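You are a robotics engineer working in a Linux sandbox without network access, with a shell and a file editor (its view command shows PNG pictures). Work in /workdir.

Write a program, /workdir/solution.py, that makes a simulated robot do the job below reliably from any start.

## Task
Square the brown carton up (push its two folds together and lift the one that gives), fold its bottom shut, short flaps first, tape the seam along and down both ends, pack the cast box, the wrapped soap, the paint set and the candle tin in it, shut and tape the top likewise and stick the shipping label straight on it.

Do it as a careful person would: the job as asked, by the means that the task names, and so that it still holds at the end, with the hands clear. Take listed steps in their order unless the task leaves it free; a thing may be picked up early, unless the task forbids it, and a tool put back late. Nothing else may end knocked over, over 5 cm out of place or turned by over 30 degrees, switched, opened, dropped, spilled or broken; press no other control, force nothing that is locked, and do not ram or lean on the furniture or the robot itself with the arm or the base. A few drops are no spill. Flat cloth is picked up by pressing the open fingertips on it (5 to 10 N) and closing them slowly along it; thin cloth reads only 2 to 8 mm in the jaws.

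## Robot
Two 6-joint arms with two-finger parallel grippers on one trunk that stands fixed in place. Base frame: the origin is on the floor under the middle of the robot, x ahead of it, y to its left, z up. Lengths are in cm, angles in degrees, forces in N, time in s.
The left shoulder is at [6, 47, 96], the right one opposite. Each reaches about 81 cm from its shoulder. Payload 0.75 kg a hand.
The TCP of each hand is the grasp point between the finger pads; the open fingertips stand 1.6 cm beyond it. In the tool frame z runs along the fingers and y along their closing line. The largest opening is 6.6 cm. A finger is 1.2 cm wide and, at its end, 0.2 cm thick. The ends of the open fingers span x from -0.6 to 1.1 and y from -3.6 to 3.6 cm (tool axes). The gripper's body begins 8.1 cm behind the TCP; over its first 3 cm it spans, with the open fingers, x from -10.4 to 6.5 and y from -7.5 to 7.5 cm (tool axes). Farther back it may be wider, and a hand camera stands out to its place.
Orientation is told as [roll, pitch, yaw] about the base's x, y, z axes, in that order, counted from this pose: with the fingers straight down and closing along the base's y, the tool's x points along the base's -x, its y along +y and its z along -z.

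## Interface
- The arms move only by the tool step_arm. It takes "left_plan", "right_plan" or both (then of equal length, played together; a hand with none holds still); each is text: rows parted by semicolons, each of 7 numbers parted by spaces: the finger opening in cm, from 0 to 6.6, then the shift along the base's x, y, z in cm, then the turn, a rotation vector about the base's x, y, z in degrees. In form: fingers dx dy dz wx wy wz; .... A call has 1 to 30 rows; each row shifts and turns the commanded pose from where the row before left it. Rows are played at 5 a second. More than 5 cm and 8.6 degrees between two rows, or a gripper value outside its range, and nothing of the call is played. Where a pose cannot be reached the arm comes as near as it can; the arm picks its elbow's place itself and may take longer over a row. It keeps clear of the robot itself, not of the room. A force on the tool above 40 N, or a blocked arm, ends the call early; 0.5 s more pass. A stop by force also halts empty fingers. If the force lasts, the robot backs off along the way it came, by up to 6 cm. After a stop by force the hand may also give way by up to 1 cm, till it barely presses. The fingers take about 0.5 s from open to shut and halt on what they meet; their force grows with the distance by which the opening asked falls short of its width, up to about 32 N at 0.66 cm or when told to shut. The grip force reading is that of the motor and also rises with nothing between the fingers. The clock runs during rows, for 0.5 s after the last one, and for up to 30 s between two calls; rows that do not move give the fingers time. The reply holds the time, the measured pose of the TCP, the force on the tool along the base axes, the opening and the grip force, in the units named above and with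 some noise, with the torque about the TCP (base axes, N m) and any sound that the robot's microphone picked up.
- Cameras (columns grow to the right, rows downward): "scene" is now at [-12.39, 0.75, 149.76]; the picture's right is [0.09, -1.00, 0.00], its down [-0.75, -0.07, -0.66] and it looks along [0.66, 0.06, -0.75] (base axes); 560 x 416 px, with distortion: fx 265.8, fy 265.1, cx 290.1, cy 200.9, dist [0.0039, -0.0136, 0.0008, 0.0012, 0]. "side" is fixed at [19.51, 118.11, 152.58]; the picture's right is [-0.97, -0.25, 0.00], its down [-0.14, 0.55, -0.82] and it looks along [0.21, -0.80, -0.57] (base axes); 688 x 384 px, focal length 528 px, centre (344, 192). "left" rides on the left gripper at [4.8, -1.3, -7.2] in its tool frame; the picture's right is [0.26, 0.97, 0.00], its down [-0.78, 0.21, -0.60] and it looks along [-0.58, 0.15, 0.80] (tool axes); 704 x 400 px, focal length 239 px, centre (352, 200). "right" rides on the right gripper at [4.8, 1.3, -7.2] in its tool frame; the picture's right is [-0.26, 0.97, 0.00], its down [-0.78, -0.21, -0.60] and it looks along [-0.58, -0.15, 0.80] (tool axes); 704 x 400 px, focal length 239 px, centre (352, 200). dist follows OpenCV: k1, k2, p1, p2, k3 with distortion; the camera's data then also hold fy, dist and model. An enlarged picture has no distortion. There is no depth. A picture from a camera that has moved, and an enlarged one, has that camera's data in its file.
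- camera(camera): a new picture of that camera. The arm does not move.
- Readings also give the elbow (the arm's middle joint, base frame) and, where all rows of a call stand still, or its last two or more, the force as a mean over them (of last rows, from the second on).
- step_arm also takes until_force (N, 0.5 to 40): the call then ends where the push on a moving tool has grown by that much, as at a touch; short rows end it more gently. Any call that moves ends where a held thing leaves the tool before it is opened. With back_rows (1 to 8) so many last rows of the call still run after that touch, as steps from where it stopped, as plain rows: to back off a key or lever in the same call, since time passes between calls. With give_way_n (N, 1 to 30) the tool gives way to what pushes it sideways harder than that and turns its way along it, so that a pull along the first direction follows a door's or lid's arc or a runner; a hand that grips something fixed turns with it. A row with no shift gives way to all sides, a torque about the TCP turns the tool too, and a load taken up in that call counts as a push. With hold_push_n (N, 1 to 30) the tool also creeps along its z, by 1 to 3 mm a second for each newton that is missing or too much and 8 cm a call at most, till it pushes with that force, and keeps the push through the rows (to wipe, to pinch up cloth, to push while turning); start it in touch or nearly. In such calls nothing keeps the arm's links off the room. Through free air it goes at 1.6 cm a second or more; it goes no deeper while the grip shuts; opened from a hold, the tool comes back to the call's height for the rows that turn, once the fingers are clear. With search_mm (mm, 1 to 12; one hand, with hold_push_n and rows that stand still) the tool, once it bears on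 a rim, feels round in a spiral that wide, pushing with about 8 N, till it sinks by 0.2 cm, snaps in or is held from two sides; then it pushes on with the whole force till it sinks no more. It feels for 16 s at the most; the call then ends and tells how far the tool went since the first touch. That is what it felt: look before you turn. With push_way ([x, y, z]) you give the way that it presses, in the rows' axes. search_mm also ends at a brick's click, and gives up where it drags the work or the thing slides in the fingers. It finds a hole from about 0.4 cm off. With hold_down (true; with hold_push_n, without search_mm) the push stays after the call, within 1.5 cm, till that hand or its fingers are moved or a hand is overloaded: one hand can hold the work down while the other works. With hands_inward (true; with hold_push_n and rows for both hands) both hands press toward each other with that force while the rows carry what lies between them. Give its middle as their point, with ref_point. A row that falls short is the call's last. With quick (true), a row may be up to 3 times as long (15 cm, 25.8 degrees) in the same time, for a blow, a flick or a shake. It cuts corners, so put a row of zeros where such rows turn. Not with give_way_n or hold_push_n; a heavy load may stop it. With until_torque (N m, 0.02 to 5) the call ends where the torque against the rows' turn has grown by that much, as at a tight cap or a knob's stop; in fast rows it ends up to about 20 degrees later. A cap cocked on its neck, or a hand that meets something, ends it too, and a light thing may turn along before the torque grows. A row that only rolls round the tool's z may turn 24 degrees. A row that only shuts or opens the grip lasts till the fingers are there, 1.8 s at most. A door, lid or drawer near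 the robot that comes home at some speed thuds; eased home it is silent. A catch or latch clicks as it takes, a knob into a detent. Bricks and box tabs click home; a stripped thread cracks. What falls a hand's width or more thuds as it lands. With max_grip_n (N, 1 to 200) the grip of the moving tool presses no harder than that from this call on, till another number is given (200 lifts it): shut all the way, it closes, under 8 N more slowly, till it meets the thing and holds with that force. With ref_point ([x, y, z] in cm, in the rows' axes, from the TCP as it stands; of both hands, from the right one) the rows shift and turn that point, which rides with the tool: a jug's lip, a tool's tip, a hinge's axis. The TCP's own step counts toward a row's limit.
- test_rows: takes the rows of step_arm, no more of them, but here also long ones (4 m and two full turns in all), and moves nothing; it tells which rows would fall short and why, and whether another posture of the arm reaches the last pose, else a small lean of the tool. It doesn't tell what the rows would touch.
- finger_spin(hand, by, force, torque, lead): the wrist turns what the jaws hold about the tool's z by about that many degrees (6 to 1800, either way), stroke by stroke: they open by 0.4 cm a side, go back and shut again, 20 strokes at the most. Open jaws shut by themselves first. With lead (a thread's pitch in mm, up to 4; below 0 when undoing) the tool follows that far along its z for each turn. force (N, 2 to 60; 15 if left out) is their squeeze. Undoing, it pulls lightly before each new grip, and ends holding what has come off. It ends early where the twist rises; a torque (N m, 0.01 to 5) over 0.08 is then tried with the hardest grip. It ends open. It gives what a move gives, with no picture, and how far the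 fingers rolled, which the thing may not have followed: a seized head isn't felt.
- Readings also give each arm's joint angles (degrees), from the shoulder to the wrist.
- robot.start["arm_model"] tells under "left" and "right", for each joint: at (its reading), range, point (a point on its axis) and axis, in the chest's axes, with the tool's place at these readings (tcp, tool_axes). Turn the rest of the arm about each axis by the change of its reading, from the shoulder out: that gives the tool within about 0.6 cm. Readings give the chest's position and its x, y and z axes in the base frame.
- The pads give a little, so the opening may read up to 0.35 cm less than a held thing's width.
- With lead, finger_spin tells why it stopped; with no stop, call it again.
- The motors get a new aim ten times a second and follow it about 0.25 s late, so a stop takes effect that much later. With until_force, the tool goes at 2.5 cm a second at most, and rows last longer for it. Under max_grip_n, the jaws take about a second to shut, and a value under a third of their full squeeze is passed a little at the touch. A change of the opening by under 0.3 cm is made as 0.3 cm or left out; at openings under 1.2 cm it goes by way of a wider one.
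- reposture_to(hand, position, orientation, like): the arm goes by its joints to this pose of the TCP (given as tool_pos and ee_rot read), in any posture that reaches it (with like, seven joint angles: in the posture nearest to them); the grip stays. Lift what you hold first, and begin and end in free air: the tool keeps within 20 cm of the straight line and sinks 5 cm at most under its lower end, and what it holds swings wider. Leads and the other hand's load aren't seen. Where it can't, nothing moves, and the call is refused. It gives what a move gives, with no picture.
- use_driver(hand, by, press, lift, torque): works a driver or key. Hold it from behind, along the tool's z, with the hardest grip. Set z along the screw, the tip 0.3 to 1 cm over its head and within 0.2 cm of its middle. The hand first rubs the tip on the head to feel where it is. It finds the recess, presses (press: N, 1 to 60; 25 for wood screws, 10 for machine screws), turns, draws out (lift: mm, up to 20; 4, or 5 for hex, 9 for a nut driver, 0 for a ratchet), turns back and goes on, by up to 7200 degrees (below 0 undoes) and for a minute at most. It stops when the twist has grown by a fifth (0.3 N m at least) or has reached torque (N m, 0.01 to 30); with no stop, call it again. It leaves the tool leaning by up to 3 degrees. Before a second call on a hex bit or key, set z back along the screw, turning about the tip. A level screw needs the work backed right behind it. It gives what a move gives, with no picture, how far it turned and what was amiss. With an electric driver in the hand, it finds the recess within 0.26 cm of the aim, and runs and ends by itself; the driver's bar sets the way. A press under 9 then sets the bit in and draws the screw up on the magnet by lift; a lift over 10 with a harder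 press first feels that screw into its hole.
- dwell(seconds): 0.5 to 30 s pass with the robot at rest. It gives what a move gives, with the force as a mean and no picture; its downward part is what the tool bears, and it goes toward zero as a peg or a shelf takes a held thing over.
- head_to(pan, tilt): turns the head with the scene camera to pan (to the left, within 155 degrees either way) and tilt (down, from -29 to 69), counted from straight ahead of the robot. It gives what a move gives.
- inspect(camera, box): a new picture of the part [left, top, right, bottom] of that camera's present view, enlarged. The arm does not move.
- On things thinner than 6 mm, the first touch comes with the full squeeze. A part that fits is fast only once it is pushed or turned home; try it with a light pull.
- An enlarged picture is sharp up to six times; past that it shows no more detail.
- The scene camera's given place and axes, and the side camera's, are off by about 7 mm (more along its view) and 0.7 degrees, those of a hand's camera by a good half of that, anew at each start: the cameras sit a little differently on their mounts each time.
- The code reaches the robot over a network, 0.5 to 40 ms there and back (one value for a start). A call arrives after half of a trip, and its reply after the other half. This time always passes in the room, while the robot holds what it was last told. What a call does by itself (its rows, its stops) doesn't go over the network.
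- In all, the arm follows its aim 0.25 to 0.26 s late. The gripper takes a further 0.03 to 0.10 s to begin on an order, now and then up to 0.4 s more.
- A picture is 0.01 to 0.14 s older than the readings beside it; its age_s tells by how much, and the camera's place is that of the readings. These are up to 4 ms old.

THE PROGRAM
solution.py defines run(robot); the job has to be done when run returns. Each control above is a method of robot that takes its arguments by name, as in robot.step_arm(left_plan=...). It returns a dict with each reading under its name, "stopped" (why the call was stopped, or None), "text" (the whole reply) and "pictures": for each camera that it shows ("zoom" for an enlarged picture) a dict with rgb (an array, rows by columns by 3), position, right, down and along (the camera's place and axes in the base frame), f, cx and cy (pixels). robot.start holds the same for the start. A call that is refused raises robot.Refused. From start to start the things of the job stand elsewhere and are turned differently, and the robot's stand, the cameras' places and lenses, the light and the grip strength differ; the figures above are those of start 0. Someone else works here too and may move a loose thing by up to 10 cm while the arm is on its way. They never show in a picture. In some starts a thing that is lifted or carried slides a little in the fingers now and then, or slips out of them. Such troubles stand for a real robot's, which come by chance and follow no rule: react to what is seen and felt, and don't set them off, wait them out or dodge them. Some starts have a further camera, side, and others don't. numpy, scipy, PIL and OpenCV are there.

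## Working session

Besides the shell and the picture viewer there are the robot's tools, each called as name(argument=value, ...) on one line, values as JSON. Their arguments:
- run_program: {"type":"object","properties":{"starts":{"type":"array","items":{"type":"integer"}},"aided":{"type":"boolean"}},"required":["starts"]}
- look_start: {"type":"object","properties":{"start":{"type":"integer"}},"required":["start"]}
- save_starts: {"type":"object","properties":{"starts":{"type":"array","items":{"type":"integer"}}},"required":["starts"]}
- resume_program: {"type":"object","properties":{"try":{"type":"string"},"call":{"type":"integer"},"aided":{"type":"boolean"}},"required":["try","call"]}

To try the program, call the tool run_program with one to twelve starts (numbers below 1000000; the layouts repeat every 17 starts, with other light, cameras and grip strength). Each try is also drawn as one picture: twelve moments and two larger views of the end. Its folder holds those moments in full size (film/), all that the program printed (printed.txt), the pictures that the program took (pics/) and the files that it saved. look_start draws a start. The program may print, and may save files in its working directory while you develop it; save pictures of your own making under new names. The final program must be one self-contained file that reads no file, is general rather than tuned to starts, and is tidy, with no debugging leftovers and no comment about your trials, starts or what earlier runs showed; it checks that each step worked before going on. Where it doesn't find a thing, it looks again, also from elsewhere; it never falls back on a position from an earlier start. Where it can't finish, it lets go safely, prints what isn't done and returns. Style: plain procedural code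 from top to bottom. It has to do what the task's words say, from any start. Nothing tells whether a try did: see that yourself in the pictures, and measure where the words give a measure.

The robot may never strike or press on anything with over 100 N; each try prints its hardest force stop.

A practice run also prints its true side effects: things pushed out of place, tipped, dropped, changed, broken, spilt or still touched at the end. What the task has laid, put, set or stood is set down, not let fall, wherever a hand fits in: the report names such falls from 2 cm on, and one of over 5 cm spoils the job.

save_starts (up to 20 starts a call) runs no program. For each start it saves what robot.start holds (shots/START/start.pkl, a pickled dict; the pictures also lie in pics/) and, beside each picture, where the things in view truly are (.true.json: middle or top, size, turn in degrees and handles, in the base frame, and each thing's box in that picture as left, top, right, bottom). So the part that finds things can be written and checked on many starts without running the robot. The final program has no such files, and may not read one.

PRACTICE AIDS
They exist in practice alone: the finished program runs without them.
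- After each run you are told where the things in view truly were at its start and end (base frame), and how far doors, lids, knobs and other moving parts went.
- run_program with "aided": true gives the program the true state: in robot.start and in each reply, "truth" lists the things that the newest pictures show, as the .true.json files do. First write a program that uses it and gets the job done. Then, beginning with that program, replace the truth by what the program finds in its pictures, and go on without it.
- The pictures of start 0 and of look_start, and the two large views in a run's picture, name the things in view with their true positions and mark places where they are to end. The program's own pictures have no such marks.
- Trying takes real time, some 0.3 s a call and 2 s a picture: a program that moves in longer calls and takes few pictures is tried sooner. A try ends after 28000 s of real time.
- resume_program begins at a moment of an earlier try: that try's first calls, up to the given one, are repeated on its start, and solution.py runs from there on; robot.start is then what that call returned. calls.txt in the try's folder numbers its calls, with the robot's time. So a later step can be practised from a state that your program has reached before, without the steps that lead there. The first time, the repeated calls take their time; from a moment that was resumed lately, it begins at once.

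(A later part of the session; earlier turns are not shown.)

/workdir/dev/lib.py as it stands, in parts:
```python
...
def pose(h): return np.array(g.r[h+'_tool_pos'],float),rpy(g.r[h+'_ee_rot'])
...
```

```bash
cd /workdir && for s in 190 191 203; do echo "#### $s"; sed 's/; the commanded pose.*//; s/[fklr]bf=9[01] //g; s/[lrk]w=9[01] //g' runs/082_start$s/log.txt | grep -v '  saw\|gun (' | cut -c1-190 | sed -n '/== 2/,$p' | head -70; done
```

```text
#### 190
 30 == 2 squaring the carton up  t=35 wall=73
 31   tube 2 err [-0.44 -0.06 -0.14] 1.00  | (39.5,-15.3,74.2) -64 0
 31   chose (array([ 31.5 , -10.5 ,  25.86]), array([ 36.73, -21.3 ,   4.86]), 1) room 0.2
 34 on r e(-0.1,-0.3,0.5) F(-6,-4,16)  | (39.6,-15.3,74.2) -64 0
 35 dragged r e(1.1,-1.0,0.5) F(6,-7,17)  | (36.0,-11.9,74.2) -76 0
 39   tube 2 err [-0.24 -0.02 -0.26] 0.96  | (35.5,-11.6,74.2) -78 0
 39   chose (array([ 35.26, -11.62,  11.74]), array([ 36.48, -17.49,  11.74]), -2) room -0.4
 42 down l e(-0.1,-0.0,0.4) F(-6,14,12) w0.0 r e(0.2,-0.1,0.1) F(-4,0,3)  | (35.5,-11.6,74.2) -78 0
 44 in l e(-0.1,0.2,-0.2) F(-6,10,4) w0.0 r e(-0.0,-0.5,-0.2) F(6,-5,-4)  | (35.4,-11.5,74.2) -79 0
 46   risen? 1.00 lw=55 | (35.3,-11.7,74.2) -79 0
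 47 risen l e(0.5,0.4,-0.2) F(-1,7,9) w0.0 r e(0.6,-0.1,1.0) F(6,-1,10) lw=95 | (37.1,-17.2,74.6) -79 2
 51   tube 38 err [-0.78 -0.03  0.3 ] 0.96  | (37.0,-17.2,74.2) -80 0
 51   chose (array([ 36.22, -17.23,  10.3 ]), array([ 36.76, -20.19,  10.3 ]), -2) room 1.2
 54 down l e(0.2,-0.1,0.5) F(-4,8,7) w0.0 r e(-0.4,-0.2,-0.1) F(1,0,3) lw=33 | (37.0,-17.2,74.2) -80 0
 56 in l e(0.1,0.1,-0.1) F(-6,10,2) w0.0 r e(-0.5,-0.0,-0.4) F(6,-1,-2) lw=37 | (37.0,-17.2,74.2) -80 0
 58 risen l e(0.4,0.2,-0.2) F(2,3,3) w0.0 r e(0.4,0.1,0.7) F(-3,-3,11) lw=95 | (38.1,-20.1,74.2) -78 0
 59 left r e(0.4,0.3,0.7) F(-5,-2,11) lw=96 | (38.1,-20.1,74.2) -78 0
 60 136 r e(0.2,-0.1,0.7) F(-5,-7,14) lw=135 | (38.4,-20.5,74.2) -78 0
 60   chose [ 35.68 -14.28  10.3 ] room 0.5
 66   tube 90 err [-0.46  0.1  -2.03] 0.95 rw=92 | (37.2,-15.8,74.2) -83 0
 66 == 3 standing it on end  t=156 wall=270
 66   chose (array([31.5, -9. , 10. ]), 104) room 1.4
 70 gripped l e(0.1,0.3,-0.5) F(-0,-1,3) w0.3 r e(-0.0,0.3,0.1) F(0,-2,2) w0.3 ltf=8 | (37.3,-15.3,74.2) -84 0
 71 aloft l e(-0.1,-0.4,-0.0) F(2,-2,4) w0.3 r e(0.3,0.1,-0.2) F(-5,-8,-1) w0.3 rbf=6 ltf=8 | (24.5,-10.2,86.9) -80 68
 72 stood l e(-1.9,-1.9,2.9) F(-9,-6,18) w0.4 r e(0.2,0.2,1.8) F(-11,-11,19) w0.7 kbf=-7 lbf=-20 rbf=29 ltf=8 lw=88 rw=88 | (27.1,-11.2,87.3) -75 72
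 76   carton [ 34.12  -8.82 109.06] [  2.03 -61.19  26.06] 0.48 0 0 0 lbf=-14 ltf=8 lw=96 | (24.5,53.3,89.7) -97 59
 77   carton [ 40.58 -12.86  81.19] [  8.59 -65.23  -1.81] 0.57 0 0 0 lbf=-14 ltf=8 lw=96 | (24.4,53.3,89.7) -97 59
 78   carton [ 49.93 -10.18 106.  ] [ 17.94 -62.54  23.  ] 0.53 0 0 0 lbf=-14 rbf=11 ltf=8 lw=96 | (24.4,53.3,89.7) -97 59
 78 FAILED Trouble('the carton does not stand as it should') lbf=-14 rbf=11 ltf=8 lw=96 | (24.4,53.3,89.7) -97 59 
#### 191
 30 == 2 squaring the carton up  t=35 wall=72
 31   tube 2 err [0.73 0.23 0.35] 0.98  | (40.8,7.9,74.2) -90 0
 31   chose (array([33.  ,  7.5 ,  0.35]), array([33.05, -1.5 ,  0.35]), 1) room 0.9
 34 on l e(0.4,0.0,1.0) F(-4,6,13)  | (40.9,7.8,74.2) -90 0
 35 dragged l e(1.5,-0.3,1.0) F(10,-6,12)  | (33.2,6.8,74.2) -89 0
 39   tube 2 err [ 1.56  0.14 -0.99] 0.89  | (32.7,7.0,74.2) -89 0
 39   chose (array([31.5 ,  7.5 ,  0.01]), array([31.5 , -1.5 ,  0.01]), 1) room 1.0
 42 on r e(-0.0,0.1,1.0) F(-2,-4,12)  | (32.7,7.0,74.2) -89 0
 43 dragged r e(1.1,0.2,1.0) F(9,6,8)  | (30.7,7.5,74.5) -89 2
 47   tube 2 err [0.96 0.14 0.66] 0.77  | (30.1,7.5,74.2) -90 0
 47   chose (array([31.06,  7.64,  0.66]), array([31.16, -1.36,  0.66]), 1) room 0.8
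 50 down l e(-0.1,-0.2,0.5) F(-11,12,20) w0.0 r e(0.2,0.1,0.3) F(-9,-11,14)  | (30.1,7.5,74.2) -90 0
 52 in l e(0.0,0.2,-0.2) F(-4,8,2) w0.0 r e(0.1,-0.2,-0.1) F(-4,-8,3)  | (30.0,8.0,74.2) -92 0
 53 in l e(0.1,0.5,-0.2) F(-5,12,5) w0.0 r e(0.3,-0.5,-0.2) F(-4,-11,5)  | (30.1,8.0,74.2) -92 0
 55   risen? 0.00  | (30.6,7.8,74.2) -91 0
 56 risen l e(-0.1,-0.0,-0.3) F(4,-3,-5) w0.0 r e(0.1,-0.0,0.1) F(2,1,3)  | (30.6,7.3,74.2) -91 0
 59   tube 2 err [ 1.    0.2  -0.19] 0.78  | (30.6,7.3,74.2) -91 0
 59   chose (array([31.6 ,  7.5 , -1.19]), array([31.48,  1.5 , -1.19]), 1) room 0.5
 62 down l e(0.1,0.0,0.4) F(-12,12,20) w0.0 r e(0.1,0.2,0.3) F(-11,-11,17)  | (30.6,7.3,74.2) -91 0
 64 in l e(0.1,0.1,0.0) F(-4,9,4) w0.0 r e(0.2,-0.3,-0.2) F(-4,-11,5)  | (31.0,7.8,74.2) -94 0
 65 in l e(0.1,0.4,-0.2) F(-6,12,6) w0.0 r e(0.3,-0.5,-0.2) F(-5,-13,7)  | (31.0,7.8,74.2) -94 0
 67   risen? 0.00  | (31.5,7.7,74.2) -92 0
 68 risen l e(0.0,0.0,-0.4) F(4,-3,-5) w0.0 r e(0.1,0.1,-0.1) F(1,2,2)  | (31.6,7.2,74.2) -92 0
 71   tube 2 err [2.82 0.1  0.92] 0.80  | (31.6,7.2,74.2) -92 0
 71   chose (array([34.42,  7.3 , -1.08]), array([34.31,  1.3 , -1.08]), 1) room 0.2
 74 down l e(-0.1,-0.1,0.5) F(-10,7,13) w0.0 r e(0.2,0.3,0.3) F(-12,-12,18)  | (31.6,7.2,74.2) -92 0
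 76 in l e(0.2,0.1,0.1) F(-5,5,4) w0.0 r e(0.4,-0.2,-0.2) F(-7,-11,9)  | (31.6,7.8,74.2) -93 0
 77 in l e(0.4,0.4,0.2) F(-6,12,8) w0.0 r e(0.6,-0.5,-0.2) F(-5,-16,9)  | (31.5,8.0,74.2) -94 0
 79   risen? 0.62 lw=51 | (32.0,8.9,74.2) -94 0
 80 risen l e(0.6,0.8,-0.0) F(2,4,7) w0.0 r e(1.1,0.6,1.2) F(-1,-4,13) lw=95 | (31.4,2.1,74.2) -97 0
 84   tube 26 err [2.61 0.36 0.83] 0.87  | (31.7,2.0,74.2) -93 0
 84   chose (array([34.31,  2.36, -2.17]), array([34.19, -0.63, -2.17]), 1) room 1.2
 87 down l e(-0.2,-0.1,0.5) F(-12,15,21) w0.0 r e(0.1,0.0,0.2) F(3,-0,3) lw=34 | (31.7,2.0,74.2) -93 0
 89 in l e(-0.3,0.1,-0.0) F(-3,4,2) w0.0 r e(-0.0,0.2,0.1) F(-4,-3,3) lw=33 | (31.7,2.0,74.2) -93 0
 91 risen l e(0.0,0.7,-0.4) F(-0,6,6) w0.0 r e(0.8,0.4,1.1) F(-2,-6,10) lw=94 | (31.9,-0.2,74.2) -91 0
 92 left r e(0.8,0.5,1.1) F(-2,-4,10) lw=94 | (31.9,-0.2,74.2) -91 0
 93 136 r e(0.5,0.1,1.3) F(-6,-11,16) lw=135 | (31.9,-1.1,74.2) -91 0
 93   chose [34.19 -0.63 -2.17] room 1.2
 99   tube 90 err [1.19 0.63 0.4 ] 0.83  | (31.7,-1.9,74.2) -92 0
 99 == 3 standing it on end  t=211 wall=330
 99   chose (array([33. , -1.5,  0. ]), 112) room 1.5
102 gripped l e(0.2,0.0,-0.3) F(1,-0,3) w0.3 r e(0.0,-0.1,-0.3) F(0,1,1) w0.3 | (32.3,-1.5,74.2) -93 0
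103 aloft l e(0.3,-0.3,-0.6) F(-9,10,-4) w0.3 r e(0.1,0.3,-0.6) F(-8,-9,-3) w0.3 kbf=-4 lbf=5 | (26.7,-1.5,87.2) -90 78
104 stood l e(0.3,-0.3,-0.1) F(-8,9,1) w0.3 r e(0.1,0.3,-0.2) F(-8,-9,1) w0.3 rbf=3 | (26.6,-1.8,86.1) -90 87
108   carton [35.6  -1.56 90.81] [ 0.35  0.11 -0.19] 0.96 0 0 0  | (27.6,-1.8,86.4) -89 90
108 == 4 shutting and taping the bottom  t=237 wall=394
108   chose [ 34.5  -4.5 160. ] room 2.0
110   carton [35.54 -1.5  91.19] [0.29 0.17 0.19] 0.90 | (27.6,-1.8,86.4) -89 90
112 pinched l e(-0.6,-0.2,-0.6) F(4,-7,0) w0.3 r e(-0.3,-0.2,-0.2) F(1,3,4) w0.3 | (27.4,-1.8,86.4) -89 90
113 shifted l e(-0.3,0.1,0.1) F(1,-1,4) w0.3 r e(-0.1,-0.0,-0.1) F(1,3,8) w0.3 | (31.3,-11.5,86.6) -22 90
117   carton [ 34.5   -4.06 158.69] [ 0.46  0.1  -0.31] 0.92 0 0 0  | (31.3,-11.3,86.4) -21 90
117   chose [ 34.5   -4.06 158.69] room 1.9
119   carton [ 34.5   -4.12 158.69] [ 0.46  0.04 -0.31] 0.73 | (31.3,-11.3,86.4) -21 90
121 130 l e(0.1,0.2,-0.3) F(5,-9,2) r e(-0.5,-0.2,0.6) F(-5,-5,5) lbf=137 rbf=132 lw=88 rw=88 | (31.0,-11.3,86.4) -21 90
123   ! crease_short_flaps<fold_shut row 1 (right hand): the held thing left the tool; the comman 
124   ! crease_short_flaps<fold_shut row 4 (left hand): the held thing left the tool; the command 
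125 creased l e(0.1,-0.0,0.0) F(-1,3,0) w1.3 r e(-0.0,-0.0,-0.0) F(-2,-2,-1) w1.1 lbf=169 rbf=169 | (31.5,-11.5,86.4) -21 90
131   carton [ 34.74  -4.26 159.31] [0.5  0.1  0.31] 0.94 lbf=101 rbf=99 lw=89 rw=89 | (31.5,-11.5,86.4) -21 90
133 long l(35.1,-2.8,92.2) e(-0.0,-0.3,2.0) F(3,-3,16) r(34.2,-4.9,92.1) e(0.3,0.7,1.9) F(1,0,16) lbf=102 rbf=99 lw=89 rw=89 | (31.5,-11.3,86.4) -20 90
137 held l(27.4,-1.4,92.1) e(-0.1,-0.1,2.0) F(-2,-1,15) w3.1 lbf=114 rbf=104 lw=89 rw=89 | (31.5,-11.2,86.4) -21 90
138   carton [ 34.74  -3.86 159.1 ] [0.5 0.2 0.1] 0.72 lbf=114 rbf=104 lw=89 rw=89 | (31.5,-11.2,86.4) -21 90
141   again tape gun [ 43.17 -31.29  36.03] err [0.27 0.01 0.03] 0.93
144 gun r e(-0.1,0.1,0.0) F(0,-0,6) w2.2 lbf=114 rbf=104 lw=89 | (31.6,-11.1,86.4) -21 90
145 lifted true (-27.4,16.4,-7.3) -kin (-0.1,-1.1,0.3) dR (-0,-3,1) T0.05 C (-0.4,-0.1,-0.1) 
148 pre true (-15.5,0.6,-5.9) -kin (-0.3,1.8,-0.9) dR (-2,-4,1) T0.06 C (-0.4,-0.1,-0.1) 
149   ! stroke<stick_to_far_end  ['heard: rip, rip']
149 (-8.5,-0.9,1,-8,-6,0) true (-13.0,1.4,-1.0) -kin (-1.9,2.5,-1.2) dR (-9,-5,5) T0.75 C (-0.4,-0.1,-0.1) rr
150 (-4,-0.6,0.1,8,-12,0) true (-12.5,3.1,0.5) -kin (-4.3,4.0,-0.3) dR (-13,-10,10) T1.02 C (-0.6,-0.2,-0.1) 
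153   ! stroke<tape_seam  ['heard: snap']
153 (10.5,-0.9,0.1,10,-12,0) true (6.4,7.3,1.2) -kin (-2.3,3.8,-1.1) dR (-8,-11,3) T0.09 C (0.7,3.0,-14.1) s
#### 203
 30 == 2 squaring the carton up  t=35 wall=78
 31   tube 2 err [-0.42  0.2   0.25] 0.94  | (35.8,2.5,74.2) -64 0
 31   chose (array([37.5 ,  9.  , 26.25]), array([42.81, -1.76, 26.25]), 3) room 0.6
 34 on l e(-0.1,0.1,0.5) F(3,-4,15)  | (35.9,2.4,74.2) -64 0
 35 dragged l e(-0.3,-1.5,0.6) F(3,-13,11)  | (38.0,7.4,74.2) -65 0
 39   tube 2 err [-0.44  0.18 -0.38] 0.99  | (38.2,7.9,74.2) -65 0
 39   chose (array([37.76,  8.08, 24.62]), array([42.76, -2.83, 24.62]), 3) room -0.1
 42 down l e(0.1,-0.0,0.3) F(-6,7,10) w0.0 r e(-0.0,0.1,0.0) F(-8,-5,4)  | (38.2,7.9,74.2) -65 0
 44 in l e(0.1,0.3,-0.2) F(-7,7,4) w0.0 r e(0.4,-0.6,-0.1) F(2,-4,2)  | (38.1,7.9,74.2) -66 0
 46   risen? 1.00 lw=52 | (37.6,7.6,74.2) -69 0
 47 risen l e(0.3,0.4,-0.2) F(-1,3,7) w0.0 r e(0.8,0.2,0.9) F(11,3,6) lw=94 | (42.3,-3.0,74.5) -71 2
 51   tube 38 err [-0.92  0.17 -0.55] 0.98  | (42.6,-3.0,74.2) -69 0
 51   chose (array([41.68, -2.83, 20.45]), array([41.68, -2.83,  5.45]), 1) room 0.9
 54 down l e(0.0,0.1,0.3) F(-8,6,10) w0.0 r e(-0.2,-0.2,0.0) F(2,0,2) lw=33 | (42.6,-3.0,74.2) -69 0
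 56 in l e(0.0,0.1,0.0) F(-5,5,4) w0.0 r e(-0.1,-0.2,-0.1) F(8,2,-1) lw=36 | (42.6,-2.6,74.2) -70 0
 58 risen l e(0.4,0.5,-0.2) F(-5,6,5) w0.0 r e(0.4,-0.0,0.7) F(-5,-7,5) lw=94 | (42.9,-2.9,74.2) -82 0
 59 left r e(0.4,0.1,0.7) F(-5,-5,4) lw=94 | (42.9,-2.9,74.2) -82 0
 60 136 r e(0.1,-0.1,0.7) F(-7,-9,7) lw=135 | (43.1,-3.4,74.2) -82 0
 60   chose [41.68 -2.83  5.45] room 1.2
 66   tube 90 err [-0.66  0.67 -0.05] 0.95  | (43.1,-3.7,74.2) -82 0
 66 == 3 standing it on end  t=160 wall=259
 66   chose (array([34.5, -4.5, 10. ]), 112) room 1.5
 69 gripped l e(0.2,0.3,-0.4) F(-2,-0,3) w0.3 r e(0.2,0.0,-0.1) F(-1,-3,1) w0.3 | (43.1,-3.3,74.2) -82 0
 70 aloft l e(0.4,-0.1,-0.3) F(-10,10,-4) w0.3 r e(0.4,0.1,-0.4) F(-9,-8,-5) w0.3 | (28.7,-5.9,87.4) -81 80
 71 stood l e(0.4,-0.2,0.1) F(-8,10,-1) w0.3 r e(0.4,0.0,-0.1) F(-8,-9,1) w0.3 lw=92 rw=92 | (28.8,-6.3,86.3) -81 88
 75   carton [ 36.3   -4.38 101.31] [-0.76  0.62  2.31] 0.97 0 0 0  | (29.5,-6.2,86.4) -81 90
 75 == 4 shutting and taping the bottom  t=187 wall=309
 75   chose [ 36.  -6. 160.] room 2.0
 77   carton [ 36.24  -4.32 100.75] [-0.82  0.68  1.75] 0.87 lw=92 rw=92 | (29.5,-6.2,86.4) -81 90
 79 pinched l e(-0.5,0.1,-0.8) F(1,-3,-0) w0.3 r e(-0.1,-0.2,-0.3) F(-0,0,2) w0.3 lw=92 rw=92 | (29.4,-6.0,86.4) -80 90
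 80 shifted l e(-0.2,0.2,-0.3) F(0,0,2) w0.3 r e(-0.1,-0.1,-0.2) F(2,1,6) w0.3 lw=92 rw=92 | (33.8,-13.0,86.7) -23 90
 84   carton [ 35.8   -5.44 157.13] [-0.77  0.37 -0.87] 0.97 0 0 0  | (33.7,-12.9,86.4) -22 90
 84   chose [ 35.8   -5.44 157.13] room 1.4
 86   carton [ 35.78  -5.56 157.38] [-0.79  0.25 -0.62] 0.75 lw=92 rw=92 | (33.7,-12.9,86.4) -22 90
 88 130 l e(0.1,0.2,-0.2) F(6,-11,2) r e(-0.7,-0.0,0.3) F(-8,-5,3) lbf=129 rbf=127 lw=89 rw=89 | (32.9,-12.6,86.4) -22 90
 92 creased l e(-0.4,0.2,-0.0) F(2,-4,-0) w1.0 r e(-0.1,-0.3,-0.0) F(-4,-4,0) w1.0 lbf=169 rbf=168 | (33.3,-12.9,86.4) -23 90
 98   carton [ 35.42  -5.52 156.94] [-0.77  0.34 -0.06] 0.96 lbf=98 rbf=97 | (33.2,-12.9,86.4) -23 90
100 long l(36.5,-4.2,91.7) e(0.1,-0.3,1.4) F(3,-3,11) r(35.4,-6.6,91.6) e(0.3,0.3,1.3) F(1,0,13) lbf=97 rbf=97 | (33.4,-12.6,86.4) -22 90
104 held l(28.7,-2.3,91.6) e(-0.2,0.2,1.6) F(-1,-2,9) w3.2 kbf=89 lbf=97 rbf=97 | (33.5,-12.5,86.4) -22 90
105   carton [ 35.6   -5.24 157.78] [-0.77  0.17 -0.22] 0.74 kbf=89 lbf=97 rbf=97 | (33.5,-12.5,86.4) -22 90
108   again tape gun [ 48.1  -34.86  20.58] err [-1.    0.54  0.58] 0.96
111 gun r e(0.0,0.0,-0.3) F(-2,-2,1) w2.0 kbf=89 lbf=97 rbf=97 | (33.5,-12.4,86.4) -22 90
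112 lifted true (-35.2,15.3,-0.4) -kin (-3.9,-3.8,7.8) dR (-3,-26,-1) T-0.03 C (0.8,-0.1,0.2) 
115 pre true (-15.2,8.3,-3.1) -kin (-1.0,8.8,1.9) dR (-7,-25,-1) T0.10 C (0.8,-0.1,0.2) 
116 (-8.5,-0.9,1,-8,-6,0) true (-10.0,7.2,2.2) -kin (-1.8,8.6,1.6) dR (-6,-25,1) T-0.05 C (0.7,-0.2,-0.8) 
119 pre true (-15.5,6.5,-3.5) -kin (-1.8,8.5,1.5) dR (-8,-24,-0) T0.07 C (0.7,-0.2,-0.8) 
120 (-8.5,-0.9,1,-8,-6,0) true (-10.2,5.9,1.7) -kin (-2.2,8.1,1.2) dR (-11,-22,0) T0.08 C (0.6,-0.2,-0.8) 
123 pre true (-15.6,7.4,-3.9) -kin (-1.9,7.5,1.0) dR (-7,-21,1) T0.03 C (0.6,-0.2,-0.8) 
124 (-8.5,-0.9,1,-8,-6,0) true (-10.1,6.5,1.5) -kin (-2.3,7.4,0.9) dR (-12,-19,0) T0.07 C (0.6,-0.4,-1.8) 
127 pre true (-15.5,3.2,-4.3) -kin (-1.9,6.5,0.7) dR (-10,-17,0) T0.05 C (0.6,-0.4,-1.8) 
128 (-8.5,-0.9,1,-8,-6,0) true (-12.2,2.4,0.8) -kin (-3.0,5.7,-0.1) dR (-14,-13,3) T0.52 C (0.6,-0.4,-1.8) 
132 pre true (-15.6,4.0,-4.7) -kin (-1.8,3.9,-0.1) dR (-5,-9,1) T-0.02 C (0.6,-0.4,-1.8) 
133 (-8.5,-0.9,1,-8,-6,0) true (-11.8,4.2,0.7) -kin (-2.6,4.0,-0.4) dR (-8,-9,3) T0.47 C (0.6,-0.4,-1.8) 
135 (-4,-0.6,0.1,8,-12,0) true (-5.6,2.2,1.1) -kin (-1.9,3.8,-0.4) dR (-8,-8,2) T-0.03 C (0.6,-0.4,-1.8) 
138 (10.5,-0.9,0.1,10,-12,0) true (8.8,2.2,1.5) -kin (-1.8,4.0,-0.4) dR (-8,-9,2) T0.07 C (0.6,-0.4,-1.8) 
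140 pinned l e(-0.3,-0.4,1.5) F(1,-3,14) fbf=88 lbf=97 rbf=97 | (33.0,-12.8,86.4) -24 90
142 (13.9,-1.5,-1.2,75,0,3) true (13.6,2.8,-0.0) -kin (-0.9,4.8,0.4) dR (-6,-10,-1) T-0.36 C (0.5,-0.5,-1.8) 
143 (10,-1.5,-3.8,71,0,3) true (12.9,2.0,-4.3) -kin (-0.2,4.7,-0.6) dR (-3,-10,-4) T-0.77 C (1.9,-1.1,0.2) 
144 (16,-1,8,35,0,0) true (18.5,2.1,8.8) -kin (0.3,4.7,0.1) dR (-4,-10,-4) T-0.22 C (1.9,-1.1,0.2) 
153   carton [ 36.34  -6.12 159.03] [-0.9   0.34  0.03] 0.94 95 90 90  | (34.5,-13.6,86.4) -21 90
153   carton [ 36.3   -6.18 159.21] [-0.94  0.28  0.21] 0.89 95 50 90  | (34.5,-13.6,86.4) -21 90
153   carton [ 36.34  -6.08 159.71] [-0.9   0.38  0.71] 0.91 95 90 50  | (34.5,-13.6,86.4) -21 90
153   carton [ 36.3   -5.98 160.65] [-0.94  0.48  1.65] 0.87 95 50 50  | (34.5,-13.6,86.4) -21 90
154   tape [0.14 0.2  0.26 0.26 3.39 3.55 5.23 3.93 0.22 0.36 2.42] [0.   0.01 0.03 0.01 0.01]
159   carton [ 36.22  -6.12 159.03] [-1.02  0.34  0.03] 0.93 fbf=54 kbf=54 lbf=97 rbf=97 | (34.5,-13.6,86.4) -21 90
161 pinned l e(-0.2,-0.3,1.6) F(2,-2,10) fbf=54 kbf=87 lbf=97 rbf=97 | (34.5,-13.6,86.4) -21 90
163   again tape gun [ 48.04 -35.1   25.84] err [-0.96  0.4  -0.16] 0.95
165   again tape gun [ 48.04 -35.1   25.87] err [-0.96  0.4  -0.13] 0.95
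168 gun r e(0.3,0.1,-0.0) F(-2,-0,4) w2.2 fbf=54 lbf=97 rbf=97 | (34.5,-13.6,86.4) -21 90
169 lifted true (-34.4,15.2,4.1) -kin (-4.2,-4.3,12.0) dR (-3,-41,0) T0.04 C (0.9,-0.3,-0.0) 
```

```bash
cd /workdir && cat > lgs <<'E'
#!/bin/bash
# lgs RUN_start FROMSTEP [TOSTEP] [grep -v] [width]
sed 's/; the commanded pose.*//; s/[fklr]bf=\(9[0-9]\|10[0-9]\) //g; s/[lrk]w=\(8[89]\|9[012]\) //g; s/  */ /g' /workdir/runs/$1/log.txt | sed -n "/== $2/,/== $((${3:-20}+1))/p" | grep -v "${4:-zzzz}" | cut -c1-${5:-170}
E
chmod +x lgs; ./lgs 082_start191 4 | sed -n '22,200p' | grep -v ' carton \[' | head -60
```

```text
149 (-8.5,-0.9,1,-8,-6,0) true (-13.0,1.4,-1.0) -kin (-1.9,2.5,-1.2) dR (-9,-5,5) T0.75 C (-0.4,-0.1,-0.1) rr
150 (-4,-0.6,0.1,8,-12,0) true (-12.5,3.1,0.5) -kin (-4.3,4.0,-0.3) dR (-13,-10,10) T1.02 C (-0.6,-0.2,-0.1) 
153 ! stroke<tape_seam ['heard: snap']
153 (10.5,-0.9,0.1,10,-12,0) true (6.4,7.3,1.2) -kin (-2.3,3.8,-1.1) dR (-8,-11,3) T0.09 C (0.7,3.0,-14.1) s
155 pinned l e(-0.2,-0.4,1.9) F(2,-2,16) fbf=54 | (35.6,-8.3,86.4) -47 90
157 (13.9,-1.5,-1.2,75,0,3) true (14.8,12.9,-0.5) -kin (-1.9,3.2,-0.0) dR (-7,-9,-0) T-0.31 C (6.5,0.8,-26.1) 
158 (10,-1.5,-3.8,71,0,3) true (11.3,11.1,-3.4) -kin (-2.0,3.1,0.1) dR (-8,-8,-0) T-0.26 C (6.5,0.8,-26.1) 
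159 (16,-1,8,35,0,0) true (17.2,13.9,8.4) -kin (-1.8,3.2,-0.3) dR (-8,-9,-1) T-0.32 C (6.5,0.8,-26.1) 
170 tape [0.67 1.05 1.12 1.15 2.26 1.2 1.22 1.3 1.16 1.12 0.3 ] [0.02 0.01 0.01 0.01 0. ]
173 FAILED Trouble('the left hand finds no free way') | (34.9,-4.3,86.4) -58 90 
```

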